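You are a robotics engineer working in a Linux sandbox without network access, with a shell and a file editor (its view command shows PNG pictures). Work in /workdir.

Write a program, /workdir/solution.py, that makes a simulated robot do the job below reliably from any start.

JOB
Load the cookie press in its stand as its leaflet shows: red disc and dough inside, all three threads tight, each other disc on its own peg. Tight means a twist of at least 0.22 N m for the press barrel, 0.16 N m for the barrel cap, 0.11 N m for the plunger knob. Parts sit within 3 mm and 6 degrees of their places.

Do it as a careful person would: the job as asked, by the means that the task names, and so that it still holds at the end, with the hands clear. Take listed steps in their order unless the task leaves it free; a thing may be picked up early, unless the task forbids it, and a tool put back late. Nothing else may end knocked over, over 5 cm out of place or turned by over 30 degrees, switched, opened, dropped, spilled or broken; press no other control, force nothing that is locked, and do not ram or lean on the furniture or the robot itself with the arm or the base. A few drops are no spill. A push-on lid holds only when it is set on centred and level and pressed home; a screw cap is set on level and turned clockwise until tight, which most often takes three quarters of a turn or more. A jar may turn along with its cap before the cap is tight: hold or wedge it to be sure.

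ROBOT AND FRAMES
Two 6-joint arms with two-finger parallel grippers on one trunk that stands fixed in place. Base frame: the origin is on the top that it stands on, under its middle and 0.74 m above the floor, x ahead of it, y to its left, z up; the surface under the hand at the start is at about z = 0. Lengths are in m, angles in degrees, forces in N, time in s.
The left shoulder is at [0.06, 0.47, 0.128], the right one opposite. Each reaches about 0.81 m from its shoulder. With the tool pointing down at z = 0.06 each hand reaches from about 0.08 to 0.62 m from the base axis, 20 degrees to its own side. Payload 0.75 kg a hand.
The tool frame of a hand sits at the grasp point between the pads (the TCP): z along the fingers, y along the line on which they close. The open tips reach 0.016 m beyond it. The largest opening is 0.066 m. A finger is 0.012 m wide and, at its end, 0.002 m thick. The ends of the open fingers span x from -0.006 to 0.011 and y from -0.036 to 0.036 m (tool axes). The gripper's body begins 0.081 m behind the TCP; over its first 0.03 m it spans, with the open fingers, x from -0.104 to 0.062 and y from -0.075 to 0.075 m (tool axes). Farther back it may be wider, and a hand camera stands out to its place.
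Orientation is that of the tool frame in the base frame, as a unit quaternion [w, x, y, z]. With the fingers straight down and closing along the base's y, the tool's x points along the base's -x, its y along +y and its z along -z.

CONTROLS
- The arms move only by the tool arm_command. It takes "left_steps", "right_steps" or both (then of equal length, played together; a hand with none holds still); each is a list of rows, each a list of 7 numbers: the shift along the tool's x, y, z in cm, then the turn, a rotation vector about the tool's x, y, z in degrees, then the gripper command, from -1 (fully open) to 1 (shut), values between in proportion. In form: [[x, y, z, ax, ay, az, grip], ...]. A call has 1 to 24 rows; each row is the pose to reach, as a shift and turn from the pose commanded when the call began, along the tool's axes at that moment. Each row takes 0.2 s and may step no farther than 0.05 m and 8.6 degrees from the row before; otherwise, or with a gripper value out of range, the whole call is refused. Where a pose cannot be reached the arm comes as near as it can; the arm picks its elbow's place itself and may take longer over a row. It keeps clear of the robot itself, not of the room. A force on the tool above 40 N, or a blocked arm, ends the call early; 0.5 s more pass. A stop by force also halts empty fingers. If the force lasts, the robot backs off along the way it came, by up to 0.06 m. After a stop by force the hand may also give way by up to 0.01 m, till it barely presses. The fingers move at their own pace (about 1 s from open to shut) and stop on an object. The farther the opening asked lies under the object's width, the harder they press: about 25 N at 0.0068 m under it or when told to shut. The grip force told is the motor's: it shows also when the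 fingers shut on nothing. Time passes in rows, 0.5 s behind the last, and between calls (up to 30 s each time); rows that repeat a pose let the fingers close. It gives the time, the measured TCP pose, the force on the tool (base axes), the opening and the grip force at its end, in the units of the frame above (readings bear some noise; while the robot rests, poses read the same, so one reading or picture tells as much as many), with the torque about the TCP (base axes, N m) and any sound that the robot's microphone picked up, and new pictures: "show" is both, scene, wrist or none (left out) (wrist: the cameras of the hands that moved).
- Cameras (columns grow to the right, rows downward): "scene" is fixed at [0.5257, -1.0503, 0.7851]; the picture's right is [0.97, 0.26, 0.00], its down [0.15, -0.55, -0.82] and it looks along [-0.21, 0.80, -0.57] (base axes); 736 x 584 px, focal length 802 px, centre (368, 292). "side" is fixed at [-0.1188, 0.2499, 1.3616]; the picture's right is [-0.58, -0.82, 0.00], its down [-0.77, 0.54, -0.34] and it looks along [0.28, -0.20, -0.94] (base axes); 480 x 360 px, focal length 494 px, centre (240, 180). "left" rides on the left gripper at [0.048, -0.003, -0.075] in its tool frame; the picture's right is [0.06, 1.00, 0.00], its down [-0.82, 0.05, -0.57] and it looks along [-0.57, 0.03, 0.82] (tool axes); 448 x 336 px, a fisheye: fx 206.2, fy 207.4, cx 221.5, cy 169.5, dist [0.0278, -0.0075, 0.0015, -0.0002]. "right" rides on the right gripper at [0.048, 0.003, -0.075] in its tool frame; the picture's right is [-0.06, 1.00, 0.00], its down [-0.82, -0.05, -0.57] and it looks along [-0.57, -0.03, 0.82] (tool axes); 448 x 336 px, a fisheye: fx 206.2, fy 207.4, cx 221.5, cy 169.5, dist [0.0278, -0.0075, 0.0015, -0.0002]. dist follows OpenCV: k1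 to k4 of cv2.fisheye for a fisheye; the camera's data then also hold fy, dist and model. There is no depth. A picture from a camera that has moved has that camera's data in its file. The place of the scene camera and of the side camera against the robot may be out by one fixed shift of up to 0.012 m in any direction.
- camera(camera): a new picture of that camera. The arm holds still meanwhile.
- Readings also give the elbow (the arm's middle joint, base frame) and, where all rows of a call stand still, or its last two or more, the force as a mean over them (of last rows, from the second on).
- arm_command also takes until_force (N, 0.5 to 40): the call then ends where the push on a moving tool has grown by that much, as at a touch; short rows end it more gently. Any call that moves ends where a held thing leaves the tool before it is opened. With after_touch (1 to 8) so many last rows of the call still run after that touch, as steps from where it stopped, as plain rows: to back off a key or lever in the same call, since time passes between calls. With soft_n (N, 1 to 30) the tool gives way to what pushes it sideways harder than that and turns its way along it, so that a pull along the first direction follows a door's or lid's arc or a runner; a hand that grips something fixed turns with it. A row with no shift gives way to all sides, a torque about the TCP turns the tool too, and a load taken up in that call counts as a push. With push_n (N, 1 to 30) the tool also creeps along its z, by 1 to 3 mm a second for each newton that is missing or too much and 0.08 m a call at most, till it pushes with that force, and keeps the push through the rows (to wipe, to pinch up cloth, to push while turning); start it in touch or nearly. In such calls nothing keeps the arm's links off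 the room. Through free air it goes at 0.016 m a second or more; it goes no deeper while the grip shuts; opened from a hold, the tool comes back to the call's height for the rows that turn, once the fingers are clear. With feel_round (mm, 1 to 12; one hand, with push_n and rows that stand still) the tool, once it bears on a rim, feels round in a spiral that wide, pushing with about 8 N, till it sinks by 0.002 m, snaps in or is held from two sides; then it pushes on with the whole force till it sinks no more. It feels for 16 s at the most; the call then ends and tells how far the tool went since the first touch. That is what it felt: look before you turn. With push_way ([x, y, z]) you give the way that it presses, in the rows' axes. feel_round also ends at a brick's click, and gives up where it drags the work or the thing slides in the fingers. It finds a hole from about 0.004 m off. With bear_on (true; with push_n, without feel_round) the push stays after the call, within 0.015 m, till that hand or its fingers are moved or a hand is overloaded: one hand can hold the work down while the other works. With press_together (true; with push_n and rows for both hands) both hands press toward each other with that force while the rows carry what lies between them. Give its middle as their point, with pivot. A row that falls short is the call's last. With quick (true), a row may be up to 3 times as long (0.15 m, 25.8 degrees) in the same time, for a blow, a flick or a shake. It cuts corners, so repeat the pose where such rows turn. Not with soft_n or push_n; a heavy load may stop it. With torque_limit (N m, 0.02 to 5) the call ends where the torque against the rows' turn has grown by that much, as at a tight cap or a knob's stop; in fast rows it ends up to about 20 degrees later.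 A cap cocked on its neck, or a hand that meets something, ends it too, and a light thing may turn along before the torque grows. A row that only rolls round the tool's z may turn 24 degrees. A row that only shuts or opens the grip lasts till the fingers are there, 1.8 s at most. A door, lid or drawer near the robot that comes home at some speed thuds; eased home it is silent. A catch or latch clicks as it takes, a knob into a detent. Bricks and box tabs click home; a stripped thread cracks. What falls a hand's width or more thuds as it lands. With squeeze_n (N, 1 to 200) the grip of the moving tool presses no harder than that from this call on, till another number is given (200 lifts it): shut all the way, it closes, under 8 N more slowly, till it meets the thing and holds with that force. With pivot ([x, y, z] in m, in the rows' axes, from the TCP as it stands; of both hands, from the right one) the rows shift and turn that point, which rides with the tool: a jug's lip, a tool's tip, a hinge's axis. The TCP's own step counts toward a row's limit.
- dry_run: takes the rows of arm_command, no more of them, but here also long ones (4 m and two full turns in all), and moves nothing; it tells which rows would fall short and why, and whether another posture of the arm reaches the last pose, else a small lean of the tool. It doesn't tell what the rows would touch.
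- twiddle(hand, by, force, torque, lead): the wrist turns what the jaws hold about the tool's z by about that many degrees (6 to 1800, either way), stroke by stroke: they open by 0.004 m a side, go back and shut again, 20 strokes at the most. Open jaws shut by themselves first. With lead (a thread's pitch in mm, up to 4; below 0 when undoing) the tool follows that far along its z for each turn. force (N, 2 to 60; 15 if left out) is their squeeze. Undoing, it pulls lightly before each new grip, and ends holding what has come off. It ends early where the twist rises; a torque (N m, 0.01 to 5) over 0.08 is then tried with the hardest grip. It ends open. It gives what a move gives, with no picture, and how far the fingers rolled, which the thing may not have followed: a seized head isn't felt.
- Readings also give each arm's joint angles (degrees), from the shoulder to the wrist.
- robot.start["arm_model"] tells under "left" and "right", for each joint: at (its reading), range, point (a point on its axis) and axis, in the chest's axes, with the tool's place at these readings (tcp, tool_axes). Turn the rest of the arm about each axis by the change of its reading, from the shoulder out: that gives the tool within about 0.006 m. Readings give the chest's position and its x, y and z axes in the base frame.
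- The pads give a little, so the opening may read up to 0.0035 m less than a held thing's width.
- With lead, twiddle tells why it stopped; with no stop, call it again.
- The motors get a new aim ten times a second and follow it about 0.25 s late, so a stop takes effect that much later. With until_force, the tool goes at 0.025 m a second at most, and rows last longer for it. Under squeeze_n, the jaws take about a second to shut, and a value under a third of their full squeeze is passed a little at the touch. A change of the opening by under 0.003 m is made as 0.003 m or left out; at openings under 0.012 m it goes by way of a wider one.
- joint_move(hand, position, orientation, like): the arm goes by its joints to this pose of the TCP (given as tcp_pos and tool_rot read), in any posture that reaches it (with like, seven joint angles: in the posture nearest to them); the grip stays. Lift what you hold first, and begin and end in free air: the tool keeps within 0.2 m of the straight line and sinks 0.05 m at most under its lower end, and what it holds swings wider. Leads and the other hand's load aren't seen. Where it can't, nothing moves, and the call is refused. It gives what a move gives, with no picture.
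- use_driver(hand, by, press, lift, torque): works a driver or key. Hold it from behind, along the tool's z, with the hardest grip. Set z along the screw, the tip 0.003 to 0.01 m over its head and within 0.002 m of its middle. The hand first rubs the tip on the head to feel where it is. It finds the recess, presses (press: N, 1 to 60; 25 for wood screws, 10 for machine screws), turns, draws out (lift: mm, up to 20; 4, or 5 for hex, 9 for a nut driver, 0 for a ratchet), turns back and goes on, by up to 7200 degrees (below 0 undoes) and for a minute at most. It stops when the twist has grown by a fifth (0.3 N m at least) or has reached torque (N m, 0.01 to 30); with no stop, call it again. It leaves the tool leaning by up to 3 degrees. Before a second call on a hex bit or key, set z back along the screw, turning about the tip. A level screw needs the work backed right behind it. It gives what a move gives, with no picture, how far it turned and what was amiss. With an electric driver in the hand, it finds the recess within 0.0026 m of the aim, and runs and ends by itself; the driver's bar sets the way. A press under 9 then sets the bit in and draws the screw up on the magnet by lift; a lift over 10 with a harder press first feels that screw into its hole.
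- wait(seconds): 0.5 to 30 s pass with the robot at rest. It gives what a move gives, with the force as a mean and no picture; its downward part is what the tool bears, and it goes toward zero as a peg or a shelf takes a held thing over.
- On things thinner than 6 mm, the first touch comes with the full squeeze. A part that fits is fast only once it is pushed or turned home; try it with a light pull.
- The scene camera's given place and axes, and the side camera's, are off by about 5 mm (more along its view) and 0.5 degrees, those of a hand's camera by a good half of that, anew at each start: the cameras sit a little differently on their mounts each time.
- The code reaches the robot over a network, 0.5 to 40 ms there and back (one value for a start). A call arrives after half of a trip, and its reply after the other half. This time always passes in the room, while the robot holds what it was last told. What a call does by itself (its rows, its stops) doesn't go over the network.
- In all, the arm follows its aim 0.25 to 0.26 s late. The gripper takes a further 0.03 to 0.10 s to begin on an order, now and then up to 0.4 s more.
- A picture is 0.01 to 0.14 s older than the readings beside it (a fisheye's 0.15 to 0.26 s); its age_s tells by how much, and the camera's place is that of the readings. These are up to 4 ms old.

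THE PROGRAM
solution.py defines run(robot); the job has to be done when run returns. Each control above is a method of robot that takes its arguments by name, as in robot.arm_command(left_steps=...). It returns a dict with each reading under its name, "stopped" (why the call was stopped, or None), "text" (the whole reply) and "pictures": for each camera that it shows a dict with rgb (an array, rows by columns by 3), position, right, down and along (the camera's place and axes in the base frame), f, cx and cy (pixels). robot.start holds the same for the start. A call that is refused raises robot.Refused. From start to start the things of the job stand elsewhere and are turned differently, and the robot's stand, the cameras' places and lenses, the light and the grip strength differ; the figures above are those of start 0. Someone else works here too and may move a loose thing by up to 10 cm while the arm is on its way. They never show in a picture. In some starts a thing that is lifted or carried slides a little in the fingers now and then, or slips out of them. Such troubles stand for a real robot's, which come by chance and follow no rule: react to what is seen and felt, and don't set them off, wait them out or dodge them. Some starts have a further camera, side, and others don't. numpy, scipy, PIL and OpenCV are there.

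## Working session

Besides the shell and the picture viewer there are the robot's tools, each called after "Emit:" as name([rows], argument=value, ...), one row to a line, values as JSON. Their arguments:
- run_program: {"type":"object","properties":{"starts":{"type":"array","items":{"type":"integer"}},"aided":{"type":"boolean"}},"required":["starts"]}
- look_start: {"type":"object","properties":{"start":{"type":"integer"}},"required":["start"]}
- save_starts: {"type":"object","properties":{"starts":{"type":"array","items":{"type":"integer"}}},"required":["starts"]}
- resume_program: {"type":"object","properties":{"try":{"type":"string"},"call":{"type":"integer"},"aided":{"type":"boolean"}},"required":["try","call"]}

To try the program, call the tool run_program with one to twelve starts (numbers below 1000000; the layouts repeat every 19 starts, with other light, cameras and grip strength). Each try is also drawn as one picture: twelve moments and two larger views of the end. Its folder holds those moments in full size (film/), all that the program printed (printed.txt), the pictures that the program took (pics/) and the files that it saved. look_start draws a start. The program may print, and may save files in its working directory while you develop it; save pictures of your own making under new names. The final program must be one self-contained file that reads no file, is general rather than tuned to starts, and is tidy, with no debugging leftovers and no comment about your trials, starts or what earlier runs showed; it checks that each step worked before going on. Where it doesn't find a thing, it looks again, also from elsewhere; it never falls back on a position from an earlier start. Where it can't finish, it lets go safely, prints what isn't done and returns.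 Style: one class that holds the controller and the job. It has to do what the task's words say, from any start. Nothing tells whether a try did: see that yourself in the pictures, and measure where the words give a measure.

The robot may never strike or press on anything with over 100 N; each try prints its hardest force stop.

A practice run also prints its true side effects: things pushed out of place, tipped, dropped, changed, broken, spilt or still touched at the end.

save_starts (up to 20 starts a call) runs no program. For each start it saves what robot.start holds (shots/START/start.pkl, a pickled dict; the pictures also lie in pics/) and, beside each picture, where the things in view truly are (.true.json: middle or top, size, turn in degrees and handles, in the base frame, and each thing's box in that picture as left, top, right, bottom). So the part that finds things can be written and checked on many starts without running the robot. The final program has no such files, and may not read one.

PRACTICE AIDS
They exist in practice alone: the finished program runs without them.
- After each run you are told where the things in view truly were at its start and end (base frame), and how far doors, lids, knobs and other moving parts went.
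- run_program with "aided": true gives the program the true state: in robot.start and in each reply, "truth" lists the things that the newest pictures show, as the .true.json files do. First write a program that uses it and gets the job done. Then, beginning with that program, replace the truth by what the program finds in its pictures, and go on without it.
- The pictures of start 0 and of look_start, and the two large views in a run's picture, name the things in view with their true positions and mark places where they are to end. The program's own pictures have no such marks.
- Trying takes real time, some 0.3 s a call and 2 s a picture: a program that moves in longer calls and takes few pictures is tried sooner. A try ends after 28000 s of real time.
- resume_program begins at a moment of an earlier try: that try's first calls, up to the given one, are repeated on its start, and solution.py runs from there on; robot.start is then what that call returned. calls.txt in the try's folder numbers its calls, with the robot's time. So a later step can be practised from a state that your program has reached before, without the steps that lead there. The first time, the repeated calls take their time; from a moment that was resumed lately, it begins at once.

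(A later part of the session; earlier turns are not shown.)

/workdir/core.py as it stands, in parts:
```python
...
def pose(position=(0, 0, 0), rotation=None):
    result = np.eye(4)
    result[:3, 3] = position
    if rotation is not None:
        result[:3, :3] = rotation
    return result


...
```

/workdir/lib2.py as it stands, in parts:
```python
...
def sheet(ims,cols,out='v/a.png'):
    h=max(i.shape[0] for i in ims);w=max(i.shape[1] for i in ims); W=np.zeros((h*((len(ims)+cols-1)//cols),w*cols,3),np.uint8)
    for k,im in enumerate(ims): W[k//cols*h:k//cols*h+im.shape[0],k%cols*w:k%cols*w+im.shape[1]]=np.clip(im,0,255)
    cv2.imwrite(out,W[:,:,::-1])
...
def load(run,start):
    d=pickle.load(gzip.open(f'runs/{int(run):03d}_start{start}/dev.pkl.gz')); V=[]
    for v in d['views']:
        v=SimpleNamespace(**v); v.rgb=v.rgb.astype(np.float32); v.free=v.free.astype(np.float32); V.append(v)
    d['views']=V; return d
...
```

```bash
cd /workdir && cat src/d_see.py src/e_hands.py build.py devbase.py x1.py lib2.py
```

```text
    # ------------------------------------------------------------ seeing

    def look(self, arm):
        """A picture from a hand's camera, taken at rest."""
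        self.note(self.robot.wait(seconds=0.5))
        picture = self.robot.camera(camera=arm.name)["pictures"][arm.name]
        axes = Rotation.from_matrix(np.c_[picture["right"], picture["down"], picture["along"]]).as_matrix()
        view = SimpleNamespace(
            arm=arm, read=arm.read, rgb=picture["rgb"], margin=3 if arm.calibrated else 9,
            seat=inverse(self.forward(arm, arm.read)) @ pose(picture["position"], axes),
            focal=np.array([picture["f"], picture["fy"]]), centre=np.array([picture["cx"], picture["cy"]]),
            lens=np.r_[picture["dist"][::-1], 1.0])
        view.pose = self.camera_pose(view, arm.offsets, arm.mount)
        view.tool = self.tool(arm)
        view.free = open_pixels(view, view.tool, arm.gap)
        view.rgb = balanced(view.rgb, view.free)
        return view

    def camera_pose(self, view, offsets, mount):
        return self.forward(view.arm, view.read + offsets) @ view.seat @ nudge(mount)

    def viewpoint(self, arm, target, axes, distance):
        """A clear posture with these tool axes that shows a point beyond the fingertips, or None."""
        camera = np.array([0.048, 0, -0.075])
        sight = np.array([-0.27, 0, 0.96])
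        q = self.solve(arm, pose(target - axes @ (camera + distance * sight), axes))
        return q if q is not None and abs(q[4]) > 15 * DEG and self.clearance(arm, [q])[0] > 0.025 else None

    def bearing(self, arm, point):
        return heading(point[:2] - arm.shoulder[:2])

    def sight_stand(self, view, guess=None):
        """The stand's pose as one picture shows it, or None."""
        if guess is None:
            guess = stand_guess(view)
            guesses, reaches = [guess, guess @ on_table(0, 0, np.pi)], (14, 10, 6, 4, 2.5, 2.5)
        else:
            guesses, reaches = [guess], (10, 6, 4, 2.5, 2.5)
        fits = [fit([view], stand_shape, each, [0.02] * 3 + [0.08] * 3, reaches) for each in guesses]
        best = max(fits, key=lambda each: each.support)
        return best if best.support > 85 and best.share > 0.72 else None

    def adjust(self, sightings):
        """Fit joint offsets, camera mounts and the stand's place to its sightings; returns how far each is off."""
        stand = self.stand
        spread = np.r_[np.tile(np.r_[np.array([1, 1, 1.5, 3, 3, 3]) * DEG, 0.002, 0.002, 0.003, [0.4 * DEG] * 3], 2), 1, 1, 1]

        def errors(x):
            frame = on_table(*x[24:26]) @ stand @ on_table(0, 0, x[26])
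            rows = []
            for view, seen, weight in sightings:
                own = x[:12] if view.arm is self.arms[0] else x[12:24]
                measured = self.camera_pose(view, own[:6], own[6:]) @ seen
                error = weight @ np.r_[frame[:3, 3] - measured[:3, 3], as_nudge(frame @ inverse(measured))[3:]]
                rows.append(error / (1 + error @ error / 30) ** 0.25)
            return np.r_[np.concatenate(rows), x / spread]

        start = np.r_[np.concatenate([np.r_[arm.offsets, arm.mount] for arm in self.arms]), 0, 0, 0]
        result = least_squares(errors, start, x_scale=np.minimum(spread, 0.01), max_nfev=12)
        for arm, own in zip(self.arms, result.x[:24].reshape(2, 12)):
            arm.offsets, arm.mount = own[:6], own[6:]
        self.stand = on_table(*result.x[24:26]) @ stand @ on_table(0, 0, result.x[26])
        return np.array([length((self.camera_pose(view, view.arm.offsets, view.arm.mount) @ seen - self.stand)[:2, 3])
                         for view, seen, _ in sightings])

    def record(self, view, sighting):
        """What `adjust` needs of a sighting: the stand in the camera's frame and the weight of that."""
        floor = np.diag([0.00015] * 3 + [0.05 * DEG] * 3) ** 2
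        spread = np.linalg.inv(sighting.information + np.eye(6)) + floor
        return view, inverse(view.pose) @ sighting.pose, np.linalg.cholesky(np.linalg.inv(spread)).T

    def find_stand(self, arm):
        """Look over the table from one place after another till the stand shows whole."""
        targets = [np.array([x, y * arm.side, 0]) for x, y in ((0.27, 0), (0.25, 0.12), (0.35, 0), (0.17, 0), (0.3, -0.1), (0.3, 0.25))]
        if self.stand is not None:
            targets.insert(0, self.stand[:3, 3])
        for target in targets:
            for _ in range(2):
                postures = [self.viewpoint(arm, target, pointing(self.bearing(arm, target), pitch * DEG), distance)
                            for pitch in (0, 10, 20, 30) for distance in (0.3, 0.26, 0.34)]
                postures = [q for q in postures if q is not None]
                if not postures:
                    break
                self.travel(arm, postures[0])
                view = self.look(arm)
                sighting = self.sight_stand(view)
                if sighting:
                    return view, sighting
                target = stand_guess(view)[:3, 3]
        raise Trouble("the stand is not to be seen")

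    def show_stand(self, arm, sightings):
        """Show a hand's camera the stand from many sides; False if the stand has moved meanwhile."""
        for spin, pitch, lean in ((0, 10, 25), (60, 30, 10), (115, 5, 0), (60, 0, -15), (0, 40, 0), (0, -8, 0),
                                  (-60, 0, 15), (-115, 5, 0), (-60, 30, -10), (0, 10, -25)):
            target = apply(self.stand, STAND_TOP * UP)
            postures = [self.viewpoint(arm, target, turn_z(self.bearing(arm, target)) @ turn((lean * DEG, 0, 0))
                                       @ pointing(0, (pitch + more) * DEG) @ turn_z(spin * DEG), distance)
                        for more in (0, 8, 16, 24) for distance in (0.23, 0.26, 0.3)]
            postures = [q for q in postures if q is not None]
            if postures:
                self.travel(arm, postures[0])
                view = self.look(arm)
                sighting = self.sight_stand(view, self.stand) or self.sight_stand(view)
                if sighting:
                    sightings.append(self.record(view, sighting))
                    if self.adjust(sightings).max() > 0.012:
                        return False
        return sum(view.arm is arm for view, _, _ in sightings) > 5

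    def calibrate(self):
        """Learn how the readings are off. The first arm also looks last, to be sure that the stand kept still."""
        for _ in range(5):
            sightings = []
            for turn_number, arm in enumerate(self.arms + self.arms[:1]):
                self.park(self.other(arm))
                view, sighting = self.find_stand(arm)
                if not sightings:
                    self.stand = on_table(*sighting.pose[:2, 3], heading(sighting.pose[:, 0]))
                sightings.append(self.record(view, sighting))
                misfits = self.adjust(sightings)
                if turn_number == 2 and misfits[-1] < 0.002 and np.sort(misfits)[-3] < 0.002:
                    return
                if turn_number == 2 or not self.show_stand(arm, sightings):
                    break
                arm.calibrated = True
        raise Trouble("the arms could not be calibrated")

    # ------------------------------------------------------------ choosing grasps

    def stance(self, arm, frame, grasp, rise, ignore, gap=OPENING, spins=None):
        """The best tool pose for holding a part at `frame`, with a free way up by `rise`, and its cost."""
        best = SimpleNamespace(cost=np.inf)
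        for spin in np.arange(0, 360, 15) * DEG if spins is None else spins:
            tool = frame @ on_table(0, 0, spin) @ inverse(grasp)
            path = [self.solve(arm, shifted(tool, z * UP)) for z in (0, rise / 2, rise)]
            if abs(tool[2, 1]) > 0.2 or any(q is None for q in path):
                continue
            q = np.array(path)
            cost = (0.8 * np.abs(q[:, 3]).max() + 0.25 * np.abs(q[:, 5]).max()
                    + 6 * max(25 * DEG - np.abs(q[:, 4]).min(), 0) + 2 * max(30 * DEG - q[:, 2].min(), 0))
            if cost < best.cost and np.ptp(q, axis=0).max() < 50 * DEG:
                room = self.clearance(arm, path, ignore, gap, landing=True).min()
                cost += 150 * max(0.015 - room, 0) if room > 0.001 else np.inf
                if cost < best.cost:
                    best = SimpleNamespace(cost=cost, tool=tool, spin=spin, q=path[0], room=room)
        return best
import sys,glob
parts=sorted(glob.glob('src/[a-y]_*.py'))
s=''.join(open(p).read() for p in parts)
open('core.py','w').write(s)
if len(sys.argv)>1: s+='\n'+open('devbase.py').read()+''.join('\n'+open(f).read() for f in sys.argv[1:])
else: s+=open('src/z_run.py').read()
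open('solution.py','w').write(s)
import pickle, time, traceback, copy, sys
np.set_printoptions(suppress=True, linewidth=200, precision=2)
class Spy:
    """logs calls"""
    def __init__(s, robot):
        s._r=robot; s.start=robot.start; s.Refused=robot.Refused; s.n=0; s.log=[]; s.truth={}
        for t in robot.start.get('truth') or []: s.truth[t['name']]=t
    def __getattr__(s, name):
        f=getattr(s._r,name)
        def g(**k):
            try: o=f(**k)
            except s.Refused as e:
                print('REFUSED',name,e,{a:np.round(b,3).tolist() for a,b in k.items() if a in('position','like')}); raise
            s.n+=1
            for t in o.get('truth') or []: s.truth[t['name']]=t
            s.log.append((s.n,name,k,{a:b for a,b in o.items() if a not in('pictures','truth')}))
            extra=[l for l in o['text'].split('\n') if not l.startswith(('t:','left_','right_','chest','taken')) and 'joints allow' not in l]
            if extra and name!='dry_run': print(f'   [{s.n} {name} t={o.get("t")}]',' | '.join(extra)[:400])
            return o
        return g
class Dev(CookiePressLoader):
    def __init__(s, robot):
        s.views=[]
        super().__init__(Spy(robot))
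    def look(s, arm, *a, **k):
        v=super().look(arm,*a,**k); v.n=s.robot.n; v.held=arm.held; v.grasp=arm.grasp; v.gap=arm.gap
        d=dict(vars(v)); d['arm']=arm.name; d['rgb']=np.clip(v.rgb,0,255).astype(np.uint8); d['free']=v.free.astype(np.uint8); d['truth']=dict(s.robot.truth); d['stand']=s.stand; d['places']=dict(s.places); d['t']=s.reply['t']
        s.views.append(d)
        return v
    def dump(s):
        import gzip
        with gzip.open('dev.pkl.gz','wb',compresslevel=1) as f: pickle.dump(dict(views=s.views,log=s.robot.log,start={k:v for k,v in s.robot.start.items() if k!='pictures'},arms=s.arms),f)
    def checkpoint(s,tag):
        d={k:v for k,v in vars(s).items() if k not in('robot','views')}
        pickle.dump((d,s.robot.n,s.robot.truth),open(f'ck_{tag}.pkl','wb')); print(f'== checkpoint {tag} call {s.robot.n} t={s.reply["t"]}')
    @classmethod
    def restore(cls,robot,path):
        s=cls.__new__(cls); d,n,truth=pickle.load(open(path,'rb')); vars(s).update(d); s.robot=Spy(robot); s.robot.n=n; s.robot.truth=truth; s.views=[]
        return s
    NAMES=dict(stand='press stand',ring='nose ring',barrel='press barrel',dough='chilled dough log',plunger='press plunger',cap='barrel cap',knob='plunger knob',leaflet='press leaflet',red='red disc',blue='blue disc',green='green disc',yellow='yellow disc',saucer='white saucer',drainer='ribbed drainer')
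    def true(s,name): return s.robot.truth.get(s.NAMES[name])
    def true_frame(s,name):
        t=s.true(name)
        if t is None: return None
        R=turn_z(t['yaw']*DEG)@turn_y(t['tilt']*DEG) if t['tilt']>45 else turn_z(t['yaw']*DEG)
        return pose(np.array(t['centre'])-R[:,2]*PARTS[name].height/2,R)
    def cheat(s):
        for n in PARTS:
            f=s.true_frame(n)
            if f is not None: s.places[n]=f
        t=s.true('leaflet')
        if t: s.leaflet=on_table(t['centre'][0],t['centre'][1],(t['yaw']+90)*DEG)@on_table(-0.0965,0)
    def tell(s,*names,cam='scene'):
        s.robot.camera(camera=cam)
        for n in names:
            t=s.true(n); print('   truth',n,{k:v for k,v in t.items() if k not in('name','box','size')})
    def say(s,arm,tag=''):
        r=s.reply; T=s.tool(arm)
        print(f'{tag} [{s.robot.n}] t={r["t"]} tcp {(T[:3,3]*1000).round(1)} z-axis {(T[:2,2]/DEG).round(1)} F {r[arm.name+"_wrist_force"]} M {r[arm.name+"_wrist_torque"]} gap {arm.gap*1000:.1f} gf {r[arm.name+"_gripper_force"]} stop {r["stopped"]}')

def grasp_tool(foot,h,yaw,pitch=0): 
    R=pointing(yaw,pitch); return pose(foot+h*UP-R@PAD,R)
def restand(c,arm):
    v,sg=c.find_stand(arm); r=fit([v],stand_shape,on_table(*sg.pose[:2,3],heading(sg.pose[:,0])),[.005,.005,1e-4,1e-4,1e-4,.05]); c.stand=on_table(*r.pose[:2,3],heading(r.pose[:,0])); print('stand',c.stand[:2,3]*1000,c.true('stand')['centre'])
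def raw(c,arm,rows,**k):
    r=c.robot.arm_command(**{arm.name+'_steps':[[*x,arm.grip] for x in rows]},**k); arm.aim=None; c.note(r); return r
def refine(c,arm,name,tool,up=.06):
    c.travel(arm,c.solve(arm,shifted(tool,up*UP))); v=c.look(arm); v.tag=name; c.views[-1]['tag']=name
    F=c.true_frame(name); r=fit([v],part_shape(name),F,[.005,.005,.0005,1e-4,1e-4,.05 if name=='barrel' else 1e-4]); print(name,'seen',(r.pose[:3,3]-F[:3,3])*1000,round(r.share,2))
    c.places[name]=r.pose; return r.pose
def pick(c,arm,name,h,yaw=None,pitch=0,squeeze=200,gap=OPENING,up=.06):
    F=c.true_frame(name); yaw=c.bearing(arm,F[:3,3]) if yaw is None else yaw
    c.set_fingers(arm,gap)
    F=refine(c,arm,name,grasp_tool(F[:3,3],h,yaw,pitch),up); g=grasp_tool(F[:3,3],h,yaw,pitch)
    c.settle(arm,shifted(g,(PARTS[name].height-h+.012)*UP),.001); c.say(arm,'above')
    c.settle(arm,g,.001,step=.01); c.say(arm,'at'); print(c.miss(arm,g)*1000)
    c.set_fingers(arm,0,squeeze); c.say(arm,'shut'); arm.held=name; arm.grasp=inverse(c.tool(arm))@F; arm.grasp[1,3]-=apply(arm.grasp,h*UP)[1]
    c.glide(arm,shifted(g,.05*UP)); c.say(arm,'lifted'); inhand(c,arm)
def inhand(c,arm):
    v=c.look(arm); c.views[-1]['tag']='held'; T=c.tool(arm)
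    r=fit([v],part_shape(arm.held),T@arm.grasp,[.002,.002,.001,.03,.03,1e-4]); G=inverse(T)@r.pose
    print('in hand',as_nudge(inverse(arm.grasp)@G)[3:]/DEG,'tool-frame foot',G[:3,3]*1000,'was',arm.grasp[:3,3]*1000,round(r.share,2),round(r.visible)); t=c.true_frame(arm.held); print('   true foot',t[:3,3]*1000,'believed',(T@arm.grasp)[:3,3]*1000,'tilt',c.true(arm.held)['tilt'])
def over(c,arm,P,yaw=None):
    """tool pose that puts the held part's foot at P, upright, keeping the grasp's pitch"""
    axis=arm.grasp[:3,2]; pitch=np.arctan2(-axis[0],-axis[2]); R=pointing(c.bearing(arm,P) if yaw is None else yaw,pitch)
    return pose(P-R@arm.grasp[:3,3],R)
def release(c,arm,up=.05,gap=OPENING):
    c.places[arm.held]=c.tool(arm)@arm.grasp; c.set_fingers(arm,gap); c.say(arm,'open'); arm.held=None
    c.glide(arm,shifted(c.tool(arm),up*UP)); c.say(arm,'clear')
def well(c,z=0): return apply(c.stand,(WELL_X,0,z))
Z=[0]*6
def putdown(c,arm,P,yaw=None):
    g=over(c,arm,np.array(P,float),yaw); c.travel(arm,c.solve(arm,shifted(g,.03*UP))); c.settle(arm,shifted(g,.006*UP),.002); c.glide(arm,shifted(g,-.003*UP),step=.004,free=False); c.say(arm,'down'); release(c,arm)
def cmp(c,arm,tag=''):
    c.robot.camera(camera=arm.name); t=c.true(arm.held); T=c.tool(arm); mid=np.array(t['centre'])+[-.0018,.0006,-.0005]
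    print('   ',tag,f't={c.reply["t"]}','true mid in tool',apply(inverse(T),mid)*1000,'believed',apply(arm.grasp,(0,0,PARTS[arm.held].height/2))*1000,'tilt',t['tilt'],'yaw',t['yaw'],'gap',round(arm.gap*1000,1))
def see_ring(c,arm):
    v=c.look(arm); c.views[-1]['tag']='ring'; F=c.true_frame('ring'); r=fit([v],part_shape('ring'),F,[.005,.005,.0003,1e-4,1e-4,1e-4]); print('ring seen',(r.pose[:3,3]-F[:3,3])*1000,round(r.share,2)); c.places['ring']=r.pose; return r.pose[:3,3].copy()
def ease(c,arm,F,radius,way,depth,tilt=8*DEG,back=.003,over=.0015,log=True):
    """F: part frame, upright, with its foot at the rim; way: horizontal unit vector of the low edge"""
    edge=F[:3,3]+radius*way; axis=np.cross(UP,way); G=inverse(arm.grasp)
    def at(a,s,z): return pose(edge+s*way+z*UP,turn(axis*a))@pose(-edge)@F@G
    def run(keys,n):
        path=[c.joints(arm)]
        for a,b in zip(keys,keys[1:]):
            for k in np.linspace(a,b,n+1)[1:]: path.append(c.solve(arm,at(*k),path[-1]))
        c.follow(arm,path[1:],free=False)
        if log: P=c.tool(arm)@arm.grasp; print('    ',(P[:3,3]-F[:3,3])*1000,'tilt',P[:2,2]/DEG,c.reply[arm.name+'_wrist_force'])
    c.settle(arm,at(tilt,-back,.004),.0008,point=arm.grasp[:3,3])
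    run([(tilt,-back,.004),(tilt,-back,-.004)],3)
    run([(tilt,-back,-.004),(tilt,over,-.006)],4)
    run([(tilt,over,-.006),(0,over,-.006)],6)
    run([(0,over,-.006),(0,over/2,-depth)],3)
def roll(c,arm,deg,n=None,**k):
    n=n or max(1,int(abs(deg)/7)+1); aims=[arm.aim+np.eye(6)[5]*deg*DEG*s for s in np.linspace(0,1,n+1)[1:]]; return c.send(arm,aims+aims[-1:],**k)
def twist(c,arm,names,tag=''):
    c.robot.camera(camera='scene'); r=c.reply
    print(f'{tag} q6 {arm.read[5]/DEG:.1f} lag {(arm.aim-arm.read)[5]/DEG:.1f} Mz {r[arm.name+"_wrist_torque"][2]} Fz {r[arm.name+"_wrist_force"][2]} z {c.tool(arm)[2,3]*1000:.1f} gap {arm.gap*1000:.1f} |',' | '.join(f"{n} {c.true(n)['yaw']:.0f} {c.true(n)['foot_top_z'][0]} t{c.true(n)['tilt']}" for n in names))
def topgrasp(c,arm,name,h,spin,gap=OPENING,squeeze=200,up=.05):
    c.robot.camera(camera='scene'); t=c.true(name); P=np.array([t['centre'][0]-.0018,t['centre'][1]+.0006,t['centre'][2]-PARTS[name].height/2]); c.places[name]=pose(P)
    R_=pointing(c.bearing(arm,P))@turn_z(spin*DEG); g=pose(P+h*UP-R_@np.array([.001,0,.010]),R_); c.set_fingers(arm,gap)
    c.travel(arm,c.solve(arm,shifted(g,up*UP))); c.look(arm); c.settle(arm,g,.0006,step=.01); c.set_fingers(arm,0,squeeze); c.say(arm,'shut'); return g
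def resync(c):
    for a in c.arms: a.aim=None
    c.note(c.robot.start)
def axis_tool(P,yaw,lean,pad=PAD,spin=0):
    A=pointing(yaw,lean)@turn_z(spin); return pose(P-A@pad,A)
def truexy(c,name,z=0):
    c.robot.camera(camera='scene'); t=c.true(name); return np.array([t['centre'][0]-.0018,t['centre'][1]+.0006,z])
def both(c,tag,names):
    c.note(c.robot.wait(seconds=.6)); r=c.reply; c.robot.camera(camera='scene')
    print(tag,' | '.join(f'{a.name[0]} q6 {a.read[5]/DEG:.1f} lag {(a.aim-a.read)[3:]/DEG} M {r[a.name+"_wrist_torque"]} F {r[a.name+"_wrist_force"]}' for a in c.arms),'|',' '.join(f"{n} {c.true(n)['yaw']:.0f} {c.true(n)['foot_top_z'][0]}" for n in names))
def about(P,a): return pose(P,turn_z(a))@pose(-P)
def lower(c,arm,g,z0,z1,n,tag=''):
    for z in np.linspace(z0,z1,n+1)[1:]:
        c.glide(arm,shifted(g,z*UP),step=.004,free=False); print(f'   {tag} aim {z*1000:.1f} miss',c.miss(arm,shifted(g,z*UP))*1000,c.reply[arm.name+'_wrist_force'])
def runin(c,arm,name,h,strokes,press,N,gap=OPENING):
    P=truexy(c,name); t=c.true(name); z=t['foot_top_z'][0]; g=axis_tool(P+(z+h)*UP,c.bearing(arm,P),0,np.array([.001,0,.01]),-145*DEG)
    c.set_fingers(arm,gap); c.travel(arm,c.solve(arm,shifted(g,.06*UP))); c.look(arm)
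    for k in range(strokes):
        g[2,3]=c.true(name)['foot_top_z'][0]+h+.01
        c.settle(arm,g,.0008,step=.01); c.set_fingers(arm,0); twist(c,arm,N,'shut')
        c.glide(arm,shifted(g,-press*UP),free=False); twist(c,arm,N,'press')
        for j in range(6): roll(c,arm,48); twist(c,arm,N)
        c.set_fingers(arm,gap); c.glide(arm,shifted(g@on_table(0,0,288*DEG),.02*UP),free=False); roll(c,arm,-288); twist(c,arm,N,'open')
    return g
def holdat(c,arm,P,dyaw,lean,gap=OPENING,pad=PAD):
    yaw=c.bearing(arm,P)+dyaw*DEG; h=axis_tool(P,yaw,lean*DEG,pad); back=-turn_z(yaw)[:,0]
    c.set_fingers(arm,gap)
    c.travel(arm,c.solve(arm,shifted(h,.07*back+.02*UP))); c.look(arm); c.settle(arm,shifted(h,.04*back),.001); c.settle(arm,h,.0008,step=.008); c.say(arm,'at'); c.look(arm)
    c.set_fingers(arm,0); c.say(arm,'shut'); return h,back
def probe(c,R,tag,N,step=3,n=6):
    lags=[];M=[];F=[]
    for k in range(n):
        r=roll(c,R,step); lags.append((R.aim-R.read)[5]/DEG); M.append(c.reply[R.name+'_wrist_torque'][2]); F.append(c.reply[R.name+'_wrist_force'])
    c.robot.camera(camera='scene'); L=c.other(R)
    print(tag,'lag',np.round(lags,1),round(np.mean(lags),2),'Mz',np.mean(M).round(3),'F',np.mean(F,0).round(),'gap',L.gap,c.reply[L.name+'_gripper_force'],' '.join(f"{n} {c.true(n)['yaw']:.0f} {c.true(n)['foot_top_z'][0]} t{c.true(n)['tilt']}" for n in N))
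import gzip,pickle,sys,glob,numpy as np,cv2
from core import *
np.set_printoptions(suppress=True, linewidth=200, precision=2)
def rundir(n): return glob.glob(f'runs/{int(n):03d}_*')[0]
def loadrun(n):
    d=pickle.load(gzip.open(rundir(n)+'/dev.pkl.gz'))
    V=[]
    for v in d['views']:
        v=SimpleNamespace(**v); v.rgb=v.rgb.astype(np.float32); v.free=v.free.astype(np.float32); V.append(v)
    d['views']=V; return d
def sheet(ims,cols,out='v/a.png'):
    h=max(i.shape[0] for i in ims);w=max(i.shape[1] for i in ims); W=np.zeros((h*((len(ims)+cols-1)//cols),w*cols,3),np.uint8)
    for k,im in enumerate(ims): W[k//cols*h:k//cols*h+im.shape[0],k%cols*w:k%cols*w+im.shape[1]]=np.clip(im,0,255)
    cv2.imwrite(out,W[:,:,::-1])
def crop(v,P,half=60,scale=4,draw=None,label=None,gain=1):
    """zoomed crop round point P, upright; draw: list of (points,colour)"""
    c=project(v,np.array(P,float)); M=np.array([[-scale,0,scale*(c[0]+half)],[0,-scale,scale*(c[1]+half)]],float)
    im=cv2.warpAffine(np.clip(v.rgb*gain,0,255).astype(np.uint8),M,(int(2*half*scale),)*2,flags=cv2.INTER_CUBIC)
    for pts,col in draw or []:
        if len(pts):
            for p in project(v,np.array(pts))@M[:,:2].T+M[:,2]: cv2.circle(im,(int(p[0]*16),int(p[1]*16)),14,col,-1,cv2.LINE_AA,4)
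    if label: cv2.putText(im,str(label),(3,14),0,.5,(255,255,0),1,cv2.LINE_AA)
    return im
def load(run,start):
    d=pickle.load(gzip.open(f'runs/{int(run):03d}_start{start}/dev.pkl.gz')); V=[]
    for v in d['views']:
        v=SimpleNamespace(**v); v.rgb=v.rgb.astype(np.float32); v.free=v.free.astype(np.float32); V.append(v)
    d['views']=V; return d
NAMES=dict(stand='press stand',ring='nose ring',barrel='press barrel',dough='chilled dough log',plunger='press plunger',cap='barrel cap',knob='plunger knob',leaflet='press leaflet',red='red disc',blue='blue disc',green='green disc',yellow='yellow disc',saucer='white saucer',drainer='ribbed drainer')
```

```bash
cd /workdir && cat t16.py t19.py t14.py t6.py; cat e2.py e3.py e4.py | head -150; ls runs | tail -20
```

```text
from lib2 import *
import time
REST=dict(barrel=pose((-.05,0,.0265),turn_y(np.pi/2)),dough=on_table(0,0,z=.004),**{c:on_table(0,0,z=.013) for c in('red','blue','green','yellow')})
def hide_leaflet(v,F):
    u,w=np.meshgrid(np.linspace(-1,1,9),np.linspace(0,1,7)); P=apply(F,np.c_[w.ravel()*LEAFLET_DEPTH,u.ravel()*LEAFLET_HALF_WIDTH,w.ravel()*LEAFLET_HEIGHT])
    return hide(v,P)
for st in sys.argv[1:]:
    A=load(42,st)['views']; V=[v for v in A if hasattr(v,'tag')]; T=A[-1].truth; off=V[0].stand[:2,3]-T['press stand']['centre'][:2]
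    for n in ['leaflet']+list(PARTS):
        t0=time.time()
        if n=='leaflet':
            P=likely_poses(V,leaflet_shape,pose(),np.arange(-10,11,2)*DEG,np.array([[.35,-.2],[.65,.2]]),.004); tr=np.array(T[NAMES[n]]['centre'][:2])-(.0965,0); c=lambda F:F[:2,3]
            R=[fit(V,leaflet_shape,F,[.01,.02,1e-4,1e-4,1e-4,.05]) for s,F in P]; print(st,n,' '.join(f'{s:.2f}/{r.share:.2f}:{((r.pose[:2,3]-tr-off)*1000).round()}' for (s,F),r in zip(P,R)))
            F=max(R,key=lambda r:r.support).pose; V=[hide_leaflet(v,F) for v in V]; continue
        P=likely_poses(V,part_shape(n),REST.get(n,pose()),np.arange(0,180,7.5)*DEG if n=='barrel' else (0,),count=3); tr=T[NAMES[n]]['centre'][:2]; c=lambda F:apply(F,(0,0,PARTS[n].height/2))[:2]
        out=[]
        for s,F in P:
            mid=apply(F,(0,0,PARTS[n].height/2)); rim=mid+circle(.03,0,None,count=12).points
            W=sorted([v for v in V if sample(v.free,project(v,rim)[None]).mean()>.8],key=lambda v:length(v.pose[:3,3]-mid))[:2]
            R=[fit([v],part_shape(n),F,[.005,.005,1e-4,1e-4,1e-4,.1 if n=='barrel' else 1e-4],(4,2.5,2.5)) for v in W]
            out.append(f'{s:.2f}/'+','.join(f'{r.share:.2f}' for r in R)+f':{length(c(R[0].pose if R else F)-tr-off)*1000:.0f}')
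        print(st,n,'   '.join(out))
from lib2 import *
def knob(eye,P=[(12,10),(17,13),(19.8,18),(19.8,24),(18,28.5),(15,31)]):
    def clear(points,outward):
        through=points+(eye-points)*((0.017-points[:,2])/(eye[2]-points[:,2]))[:,None]
        return (length(through[:,:2])>0.0205)&(((eye-points)*outward).sum(1)>0)
    return outline(eye,P,'dark')+[circle(.0115,0,'dark',shown=clear,count=30)]
ims=[]
for r,k,z in ((30,4,None),(30,7,.177),(31,0,.177),(31,1,.177),(31,2,.177),(30,2,0)):
    v=loadrun(r)['views'][k]; t=v.truth['plunger knob']; F=on_table(t['centre'][0]-.0018,t['centre'][1]+.0006,z=t['foot_top_z'][0]-.0005)
    R=fit([v],knob,F,[.003,.003,.002,.02,.02,1e-4]); print(r,k,(R.pose[:3,3]-F[:3,3])*1000,R.pose[:2,2]/DEG,round(R.share,2),R.visible)
    C=knob(apply(inverse(R.pose),v.pose[:3,3])); ims.append(crop(v,apply(R.pose,(0,0,.015)),55,5,draw=[(apply(R.pose,c.points),(0,255,0)) for c in C if len(c.points)],gain=1.6))
sheet(ims,3)
from t6 import truth
import numpy as np, cv2, pickle
N=dict(stand='press stand',ring='nose ring',barrel='press barrel',dough='chilled dough log',plunger='press plunger',cap='barrel cap',knob='plunger knob',leaflet='press leaflet',red='red disc',drainer='ribbed drainer')
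for i in range(19):
    T=truth(i); print(i,' '.join(f"{k[:4]}({T[n]['centre'][0]*100:.0f},{T[n]['centre'][1]*100:.0f}"+(f",{T[n]['yaw']:.0f})" if k in('stand','barrel','leaflet','drainer') else ')') for k,n in N.items() if n in T))
ims=[cv2.resize(pickle.load(open(f'shots/{i}/start.pkl','rb'))['pictures']['scene']['rgb'][100:560,150:736],(390,306),interpolation=cv2.INTER_AREA) for i in range(19)]
from lib2 import sheet
sheet(ims,5)
from dv import *
def truth(i):
    T={}
    for f in glob.glob(f'shots/{i}/pics/*.true.json'):
        for t in json.load(open(f))['things']: T[t['name']]=t
    return T
if __name__=='__main__':
  out=[]
  for i in range(19):
    T=truth(i); t=T.get('press leaflet',dict(centre=[.634,.02,0],yaw=-90)); s=pickle.load(open(f'shots/{i}/start.pkl','rb'))
    u,v=np.meshgrid(np.linspace(0.0,.23,115),np.linspace(.42,-.04,75))
    P=np.stack([u,-.0965+v*.193,v*.265],-1)@Rz(t['yaw']).T+[*t['centre'][:2],0]
    row=[]
    for c in('scene','side','left','right'):
        cam=Cam(s['pictures'][c]); uv=cam.proj(P).astype(np.float32); row.append(cv2.remap(cam.rgb,uv[...,0],uv[...,1],cv2.INTER_CUBIC))
    out.append(np.hstack(row))
  out.append(out[0]*0)
  cv2.imwrite('v/a.png',cv2.resize(np.vstack([np.hstack(out[k:k+2]) for k in range(0,20,2)]),None,fx=1.5,fy=1.5)[:,:,::-1])
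def run(robot):
    c=Dev(robot); R=[]
    try:
        a=c.arms[1]; P=np.array([.25,-.05,.15]); yaw=c.bearing(a,P)
        c.park(c.arms[0]); c.swing(a,c.solve(a,pose(P,pointing(yaw))))
        def test(tag,rows,n=8,**k):
            out=[]
            for i in range(n):
                r=rows(i); c.note(c.robot.arm_command(right_steps=[[*x,-1] for x in r],**k)); out.append(np.r_[c.tool(a)[:3,3]*1000,a.read/DEG])
            out=np.array(out); 
            print(tag,'sd of diff/sqrt2',(np.diff(out[::1],axis=0).std(0)/1.41).round(2),'t',c.reply['t'])
        Z=[0]*6
        test('zero',lambda i:[Z,Z])
        test('tiny',lambda i:[[0,0,.001*(-1)**i,0,0,0]]*2)
        test('0.2mm',lambda i:[[0,0,.02*(-1)**i,0,0,0]]*2)
        test('1mm there and back',lambda i:[[0,0,-.1,0,0,0],Z,Z])
        test('3mm tb',lambda i:[[0,0,-.3,0,0,0],Z,Z])
        test('20mm tb',lambda i:[[0,0,-2,0,0,0]]*2+[Z,Z])
        test('20mm tb slow',lambda i:[[0,0,-2,0,0,0]]*2+[[0,0,-z,0,0,0] for z in np.linspace(2,0,20)]+[Z])
        test('20mm tb until',lambda i:[[0,0,-2,0,0,0]]*2+[Z,Z],until_force=30)
        test('20mm tb long hold',lambda i:[[0,0,-2,0,0,0]]*2+[Z]*10)
        test('roll tb',lambda i:[[0,0,0,0,0,5]]*2+[Z]*2)
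    except Exception: traceback.print_exc(file=sys.stdout)
def run(robot):
    c=Dev.restore(robot,'/workdir/runs/011_start0/ck_cal.pkl'); t0=time.time()
    try:
        
        for a in c.arms: print(a.name,a.offsets/DEG,a.mount[:3]*1000,a.mount[3:]/DEG)
        L,R=c.arms
        for arm,names in ((R,['red','yellow','stand']),(L,['ring','barrel','knob','cap','dough','plunger'])):
            c.park(c.other(arm))
            for n in names:
                if n=='stand':
                    v,sg=c.find_stand(arm); c.stand=on_table(*sg.pose[:2,3],heading(sg.pose[:,0])); print('stand',sg.pose[:3,3]*1000,c.true('stand')['centre'])
                P=apply(c.stand,(WELL_X,0,STAND_TOP)) if n=='stand' else apply(c.places[n],(0,0,PARTS[n].height/2))
                for pitch,dists in ((10,(.13,.15,.17,.2)),(40,(.13,.15,.17,.2)),(62,(.13,.15,.17,.2))):
                    qs=[c.viewpoint(arm,P,pointing(c.bearing(arm,P)+dy*DEG,pitch*DEG),d) for d in dists for dy in (0,20,-20,40,-40)]
                    qs=[q for q in qs if q is not None]
                    if not qs: print('no view',n,pitch); continue
                    try: c.travel(arm,qs[0])
                    except Trouble as e: print(n,pitch,e); continue
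                    c.look(arm); c.views[-1]['tag']=n; c.cheat()
        for arm in (L,R):
            c.park(c.other(arm)); c.set_fingers(arm,0.0)
            P=apply(c.stand,(-0.022,0,STAND_TOP)); g=pose(P+[0,0,.06],pointing(c.bearing(arm,P)))
            c.travel(arm,c.solve(arm,shifted(g,[0,0,.04]))); c.look(arm); c.views[-1]['tag']='shut'
            c.settle(arm,shifted(g,[0,0,-.035]),0.001); c.say(arm,'above')
            for k in range(8):
                c.glide(arm,shifted(g,[0,0,-.04-.002*k]),free=False) if k==0 else c.note(c.robot.arm_command(**{arm.name+'_steps':[[0,0,.3,0,0,0,1]]*3})); c.say(arm,f'down {k}')
            arm.aim=None; c.note(c.robot.arm_command(**{arm.name+'_steps':[[0,0,-4,0,0,0,1]]*3})); c.set_fingers(arm,OPENING)
    except Exception: traceback.print_exc(file=sys.stdout)
    c.dump(); print('real',time.time()-t0)
def run(robot):
    which='knob'
    c=Dev.restore(robot,'/workdir/runs/030_start0/ck_knob.pkl'); L,R=c.arms
    def tip():
        c.robot.camera(camera='scene'); k,p=c.true('knob'),c.true('plunger'); return (np.array(k['centre'])-p['centre'])[:2]*1000,k['foot_top_z'][0],p['foot_top_z'],k['tilt'],p['tilt']
    try:
        P=truexy(c,'plunger')
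        for d,a in ((3.5,0),(3,180),(2.5,90),(2.5,270),(2,0),(2,180),(1.5,270),(1.5,90),(1,0),(0,0)):
            g=over(c,L,P+.181*UP+d/1000*turn_z(a*DEG)[:,0]); c.settle(L,shifted(g,.004*UP),point=L.grasp[:3,3]); b=tip()
            c.glide(L,shifted(g,-.011*UP),step=.003,free=False); m=c.miss(L,shifted(g,-.011*UP))*1000; f=c.reply['left_wrist_force']; x=tip(); c.look(L); c.views[-1]['tag']=f'{d} {a}'
            c.glide(L,shifted(g,.008*UP),free=False); u=tip()
            print(d,a,'before',*b,'| down',*x,m,f[2],'| up',*u)
    except Exception: traceback.print_exc(file=sys.stdout,chain=False)
    c.dump()
032_start0
033_start0
034_start0
035_start0
036_start0
037_start0
038_start0
039_start0
040_start0
041_start0
042_start1
042_start2
042_start3
042_start4
042_start5
042_start6
043_start0
044_start0
045_start0
046_start0
```

View /workdir/start0/pics/000_scene.png

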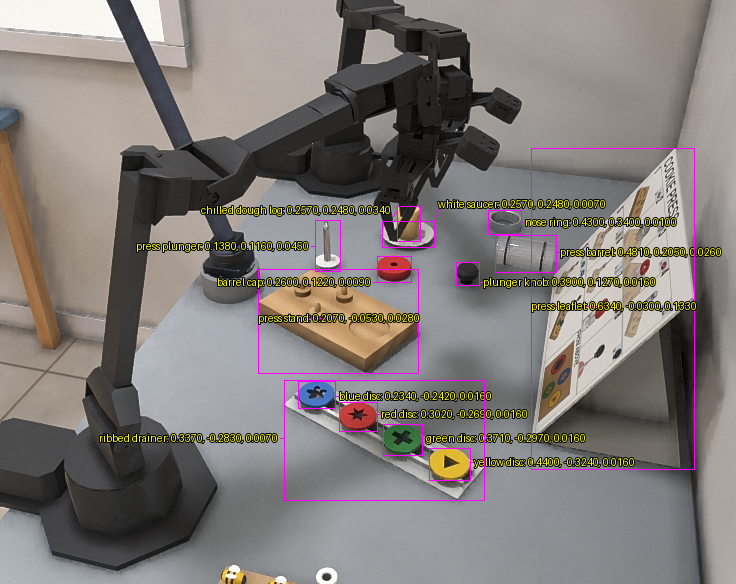

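```bash
cd /workdir && python3 build.py x1.py e4.py && time python3 t16.py 1 2 3 4 5 6; python3 t14.py
```

```text
1 leaflet 0.71/0.72:[ 2. -1.] 0.58/0.71:[ 2. -5.] 0.57/0.69:[2. 5.] 0.57/0.59:[  1. -77.]
1 ring 0.77/0.76,0.85:3   0.47/0.50,0.39:429   0.38/0.40,0.34:460
1 barrel 0.61/0.98,0.97:3   0.58/0.56,0.07:482   0.56/0.58,0.14:501
1 dough 0.82/0.64,0.46:584   0.74/1.00,1.00:4   0.58/1.00,0.27:635
1 plunger 0.70/0.91,0.92:6   0.46/0.36,0.18:364   0.44/0.34,0.33:389
1 cap 0.85/1.00,1.00:2   0.82/0.29,0.39:405   0.30/0.17,0.14:435
1 knob 0.81/0.87,0.79:5   0.67/0.74,0.30:466   0.65/0.72,0.39:185
1 red 0.96/1.00,0.86:6   0.77/0.42,0.62:406   0.36/0.32,0.55:412
1 blue 0.94/1.00,1.00:7   0.28/0.18,0.33:163   0.26/0.18,0.25:193
1 green 0.83/1.00,1.00:7   0.24/0.24,0.39:132   0.24/0.24,0.41:103
1 yellow 0.96/1.00,1.00:8   0.67/0.75,0.36:623   0.45/0.28,0.35:336
2 leaflet 0.65/0.79:[1. 6.] 0.59/0.62:[ -1. 144.] 0.55/0.65:[-0. 90.] 0.54/0.68:[ 1. 42.]
2 ring 0.62/0.87,0.78:2   0.44/0.53,0.38:314   0.42/0.38,0.49:351
2 barrel 0.64/0.99,0.95:4   0.54/0.44,0.17:500   0.53/0.49,0.14:505
2 dough 0.70/0.93,1.00:7   0.48/0.54,0.41:573   0.45/0.58,0.15:600
2 plunger 0.58/0.92:9   0.46/0.40,0.48:429   0.41/0.43,0.44:744
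2 cap 0.98/0.94,0.85:3   0.85/0.27,0.41:451   0.33/0.17,0.27:463
2 knob 0.89/0.96,0.96:7   0.63/0.42,0.25:314   0.54/0.49,0.49:589
2 red 0.92/0.32,0.37:448   0.90/1.00,0.98:2   0.31/0.40,0.33:445
2 blue 0.91/1.00,1.00:1   0.26/0.22,0.32:169   0.24/0.27,0.29:465
2 green 0.95/1.00,1.00:1   0.30/0.32,0.89:3   0.27/0.28,0.37:423
2 yellow 0.98/1.00,1.00:4   0.70/0.61,0.37:583   0.44/0.30,0.32:211
3 leaflet 0.67/0.75:[ 3. -1.] 0.56/0.52:[  4. 145.] 0.54/0.65:[ 3. 36.] 0.54/0.62:[ 3. 80.]
3 ring 0.69/0.91,0.76:2   0.45/0.47,0.40:309   0.43/0.53,0.38:281
3 barrel 0.67/0.98,0.99:3   0.54/0.53,0.31:338   0.49/0.25,0.21:113
3 dough 0.87/1.00,1.00:3   0.68/0.35,0.23:129   0.57/0.68,0.38:574
3 plunger 0.67/0.88,0.95:2   0.50/0.32,0.45:262   0.42/0.42,0.29:221
3 cap 0.94/0.31,0.32:623   0.86/0.93,0.90:3   0.40/0.69,0.90:4
3 knob 0.82/0.77,0.79:3   0.69/0.36,0.40:98   0.58/0.35,0.32:152
3 red 0.95/1.00,1.00:4   0.83/0.40,0.83:613   0.43/1.00,0.98:4
3 blue 0.88/1.00,1.00:3   0.26/0.18,0.16:198   0.25/0.18,0.31:167
3 green 0.82/1.00,1.00:3   0.31/0.28,0.00:576   0.29/0.27,0.27:99
3 yellow 0.97/1.00,1.00:5   0.86/0.65,0.49:606   0.43/0.21,1.00:1
4 leaflet 0.57/0.82:[ 2. -6.] 0.57/0.65:[ -7. 134.] 0.53/0.64:[-1. 44.] 0.52/0.67:[-3. 79.]
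4 ring 0.74/0.83,0.94:1   0.43/0.38,0.52:322   0.42/0.37,0.44:359
4 barrel 0.72/1.00,0.68:2   0.50/0.32,0.20:362   0.48/0.47,0.23:183
4 dough 0.89/1.00,1.00:1   0.44/0.61,0.30:620   0.40/0.64,0.31:621
4 plunger 0.67/0.90,0.96:1   0.50/0.35,0.38:431   0.47/0.37,0.44:293
4 cap 0.96/0.33,0.31:506   0.93/0.99,0.86:1   0.30/0.22,0.25:502
4 knob 0.93/1.00,0.98:1   0.67/0.23,0.37:307   0.57/0.33,0.34:269
4 red 0.98/1.00,1.00:0   0.91/0.37,0.40:499   0.35/0.96,1.00:1
4 blue 0.94/1.00,1.00:1   0.27/0.19,0.28:168   0.25/0.18,0.32:316
4 green 0.98/1.00,1.00:0   0.26/0.22,0.24:95   0.26/0.25,0.21:126
4 yellow 0.98/1.00,1.00:0   0.88/0.65,0.48:633   0.43/0.33,0.24:195
5 leaflet 0.59/0.62:[ 3. -3.] 0.56/0.48:[  1. 136.] 0.55/0.54:[ 2. 79.] 0.54/0.50:[ 2. 48.]
5 ring 0.75/0.93,0.79:2   0.45/0.46,0.32:603   0.42/0.33,0.41:354
5 barrel 0.58/0.52,0.12:348   0.52/0.46,0.04:355   0.51/0.44,0.37:440
5 dough 0.88/1.00,1.00:2   0.57/0.64,0.34:605   0.51/0.86,0.27:631
5 plunger 0.51/0.47,0.37:689   0.49/0.88,0.88:3   0.37/0.29,0.34:536
5 cap 0.98/0.95,0.87:2   0.92/0.24,0.41:255   0.28/0.12,0.21:204
5 knob 0.80/0.85,0.89:2   0.75/0.43,0.38:167   0.63/0.62,0.41:183
5 red 0.97/1.00,1.00:2   0.95/0.40,0.51:240   0.35/0.33,0.48:251
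5 blue 0.94/1.00,1.00:2   0.28/0.18,0.32:168   0.24/0.19,0.16:187
5 green 0.89/1.00,1.00:2   0.33/0.35,0.28:197   0.31/0.28,0.28:179
5 yellow 0.93/1.00,0.93:3   0.87/0.72,0.55:618   0.43/0.39,0.32:333
6 leaflet 0.60/0.80:[2. 2.] 0.55/0.22:[109.  41.] 0.50/0.26:[109.   0.] 0.50/0.21:[111.  25.]
6 ring 0.67/0.77,0.58:2   0.46/0.51,0.48:436   0.42/0.37,0.36:342
6 barrel 0.71/1.00,0.51:2   0.57/0.78,0.53:2   0.54/0.51,0.66:561
6 dough 0.68/1.00,0.86:2   0.60/0.59,0.09:476   0.54/0.59,0.36:497
6 plunger 0.68/0.96,0.94:1   0.50/0.45,0.54:242   0.48/0.43,0.30:243
6 cap 0.97/0.85,0.99:2   0.94/0.32,0.29:420   0.29/0.09,0.13:384
6 knob 0.85/1.00,0.96:2   0.73/0.70,0.66:187   0.64/0.56,0.36:208
6 red 0.97/1.00,1.00:1   0.92/0.33,0.35:416   0.33/0.16,0.46:413
6 blue 0.86/1.00,1.00:3   0.26/0.19,0.21:200   0.25/0.25,0.34:170
6 green 0.97/1.00,1.00:2   0.33/0.25,0.27:96   0.28/0.21,0.28:339
6 yellow 0.95/1.00,1.00:1   0.54/0.33,0.40:493   0.43/0.30,0.31:280
0 stan(21,-5,155) ring(43,34) barr(48,20,-3) doug(26,25) plun(14,12) cap(26,12) knob(39,13) leaf(63,-3,-90) red(30,-27) drai(34,-28,-112)
1 stan(30,-8,-144) ring(12,13) barr(45,16,11) doug(23,28) plun(48,-3) cap(25,10) knob(49,-16) leaf(63,-3,-90) red(31,-30) drai(34,-30,-97)
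2 stan(31,0,-91) ring(17,-2) barr(28,19,43) doug(28,29) plun(22,41) cap(17,12) knob(39,31) leaf(63,2,-90) red(32,-30) drai(35,-30,-77)
3 stan(30,-2,-92) ring(16,2) barr(48,10,-125) doug(21,29) plun(37,18) cap(34,34) knob(43,-2) leaf(63,2,-90) red(28,-27) drai(31,-27,-97)
4 stan(31,3,-90) ring(14,3) barr(46,36,113) doug(30,38) plun(43,-3) cap(29,25) knob(11,22) leaf(60,6,-87) red(30,-25) drai(34,-25,-82)
5 stan(30,-5,-95) ring(45,26) barr(13,4,-98) doug(23,31) plun(37,38) cap(44,-9) knob(43,9) leaf(61,6,-89) red(29,-29) drai(32,-29,-89)
6 stan(32,-6,16) ring(4,14) barr(22,38,-125) doug(24,24) plun(42,24) cap(38,11) knob(11,-4) leaf(58,-2,-90) red(16,-24) drai(20,-24,-97)
7 stan(37,2,-170) ring(27,18) barr(14,-1,-109) doug(25,33) plun(48,27) cap(46,16) knob(40,-11) leaf(62,1,-89) red(31,-22) drai(35,-22,-84)
8 stan(39,-11,175) ring(46,22) barr(21,0,57) doug(28,31) plun(34,5) cap(36,13) knob(13,12) leaf(63,2,-90) red(28,-25) drai(32,-25,-87)
9 stan(31,-8,-95) ring(16,-12) barr(13,0,122) doug(39,24) plun(50,5) cap(53,24) knob(44,-2) leaf(63,-3,-90) red(32,-35) drai(36,-34,-79)
10 stan(17,-8,-93) ring(15,13) barr(39,23,-15) doug(20,24) plun(30,-17) cap(36,-8) knob(36,13) leaf(58,-3,-90) red(19,-26) drai(22,-27,-100)
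11 stan(29,-2,-90) ring(11,9) barr(58,31,-4) doug(18,26) plun(42,22) cap(45,10) knob(44,-11) red(40,-26)
12 stan(25,-8,151) ring(21,14) barr(43,14,-3) doug(33,34) plun(47,-8) cap(30,17) knob(46,30) leaf(63,2,-90) red(27,-28) drai(30,-28,-92)
13 stan(24,-5,9) ring(41,10) barr(46,34,53) doug(29,19) plun(45,-3) cap(26,29) knob(27,8) leaf(63,6,-91) red(30,-25) drai(34,-23,-67)
14 stan(19,-6,-65) ring(14,14) barr(39,6,10) doug(31,24) plun(44,22) cap(39,-3) knob(46,-12) leaf(61,11,-88) red(31,-27) drai(35,-27,-88)
15 stan(21,-7,-90) ring(34,-16) barr(25,12,123) doug(12,23) plun(7,10) cap(39,33) knob(10,-7) leaf(53,-3,-90) red(9,-30)
16 stan(21,-8,27) ring(16,10) barr(10,29,-85) doug(24,25) plun(38,40) cap(39,12) knob(38,-9) leaf(57,-2,-91) red(20,-27) drai(24,-27,-94)
17 stan(31,-2,-90) ring(45,9) barr(17,10,41) doug(30,27) plun(45,-12) cap(50,31) knob(13,-5) leaf(62,-4,-90) red(25,-28) drai(28,-27,-81)
18 stan(26,3,-93) ring(12,3) barr(4,18,121) doug(21,38) plun(37,6) cap(40,-5) knob(8,-6) leaf(58,7,-90) red(23,-21) drai(26,-21,-87)
real	1m15.243s
user	1m14.876s
sys	0m2.555s
```

```bash
cd /workdir && cat > t20.py <<'E'
from lib2 import *
A=load(42,5)['views']; V=[v for v in A if hasattr(v,'tag')]; T=A[-1].truth; print(T['press barrel'])
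sheet([np.rot90(v.rgb*(0.6+0.4*v.free[...,None]),2) for v in V],4)
for v in V: print(v.arm,v.pose[:3,3])
E
python3 t20.py
```

```text
{'name': 'press barrel', 'centre': [0.127, 0.042, 0.026], 'size': [0.053, 0.053, 0.1], 'yaw': -98.0, 'tilt': 90, 'foot_top_z': [0.0, 0.053]}
left [0.42 0.13 0.25]
left [0.39 0.18 0.28]
left [0.42 0.33 0.3 ]
left [0.22 0.35 0.31]
left [0.24 0.17 0.3 ]
left [0.09 0.19 0.3 ]
right [ 0.42 -0.13  0.25]
right [ 0.4  -0.19  0.28]
right [ 0.42 -0.33  0.3 ]
right [ 0.23 -0.35  0.31]
right [ 0.25 -0.17  0.3 ]
right [ 0.09 -0.18  0.3 ]
```

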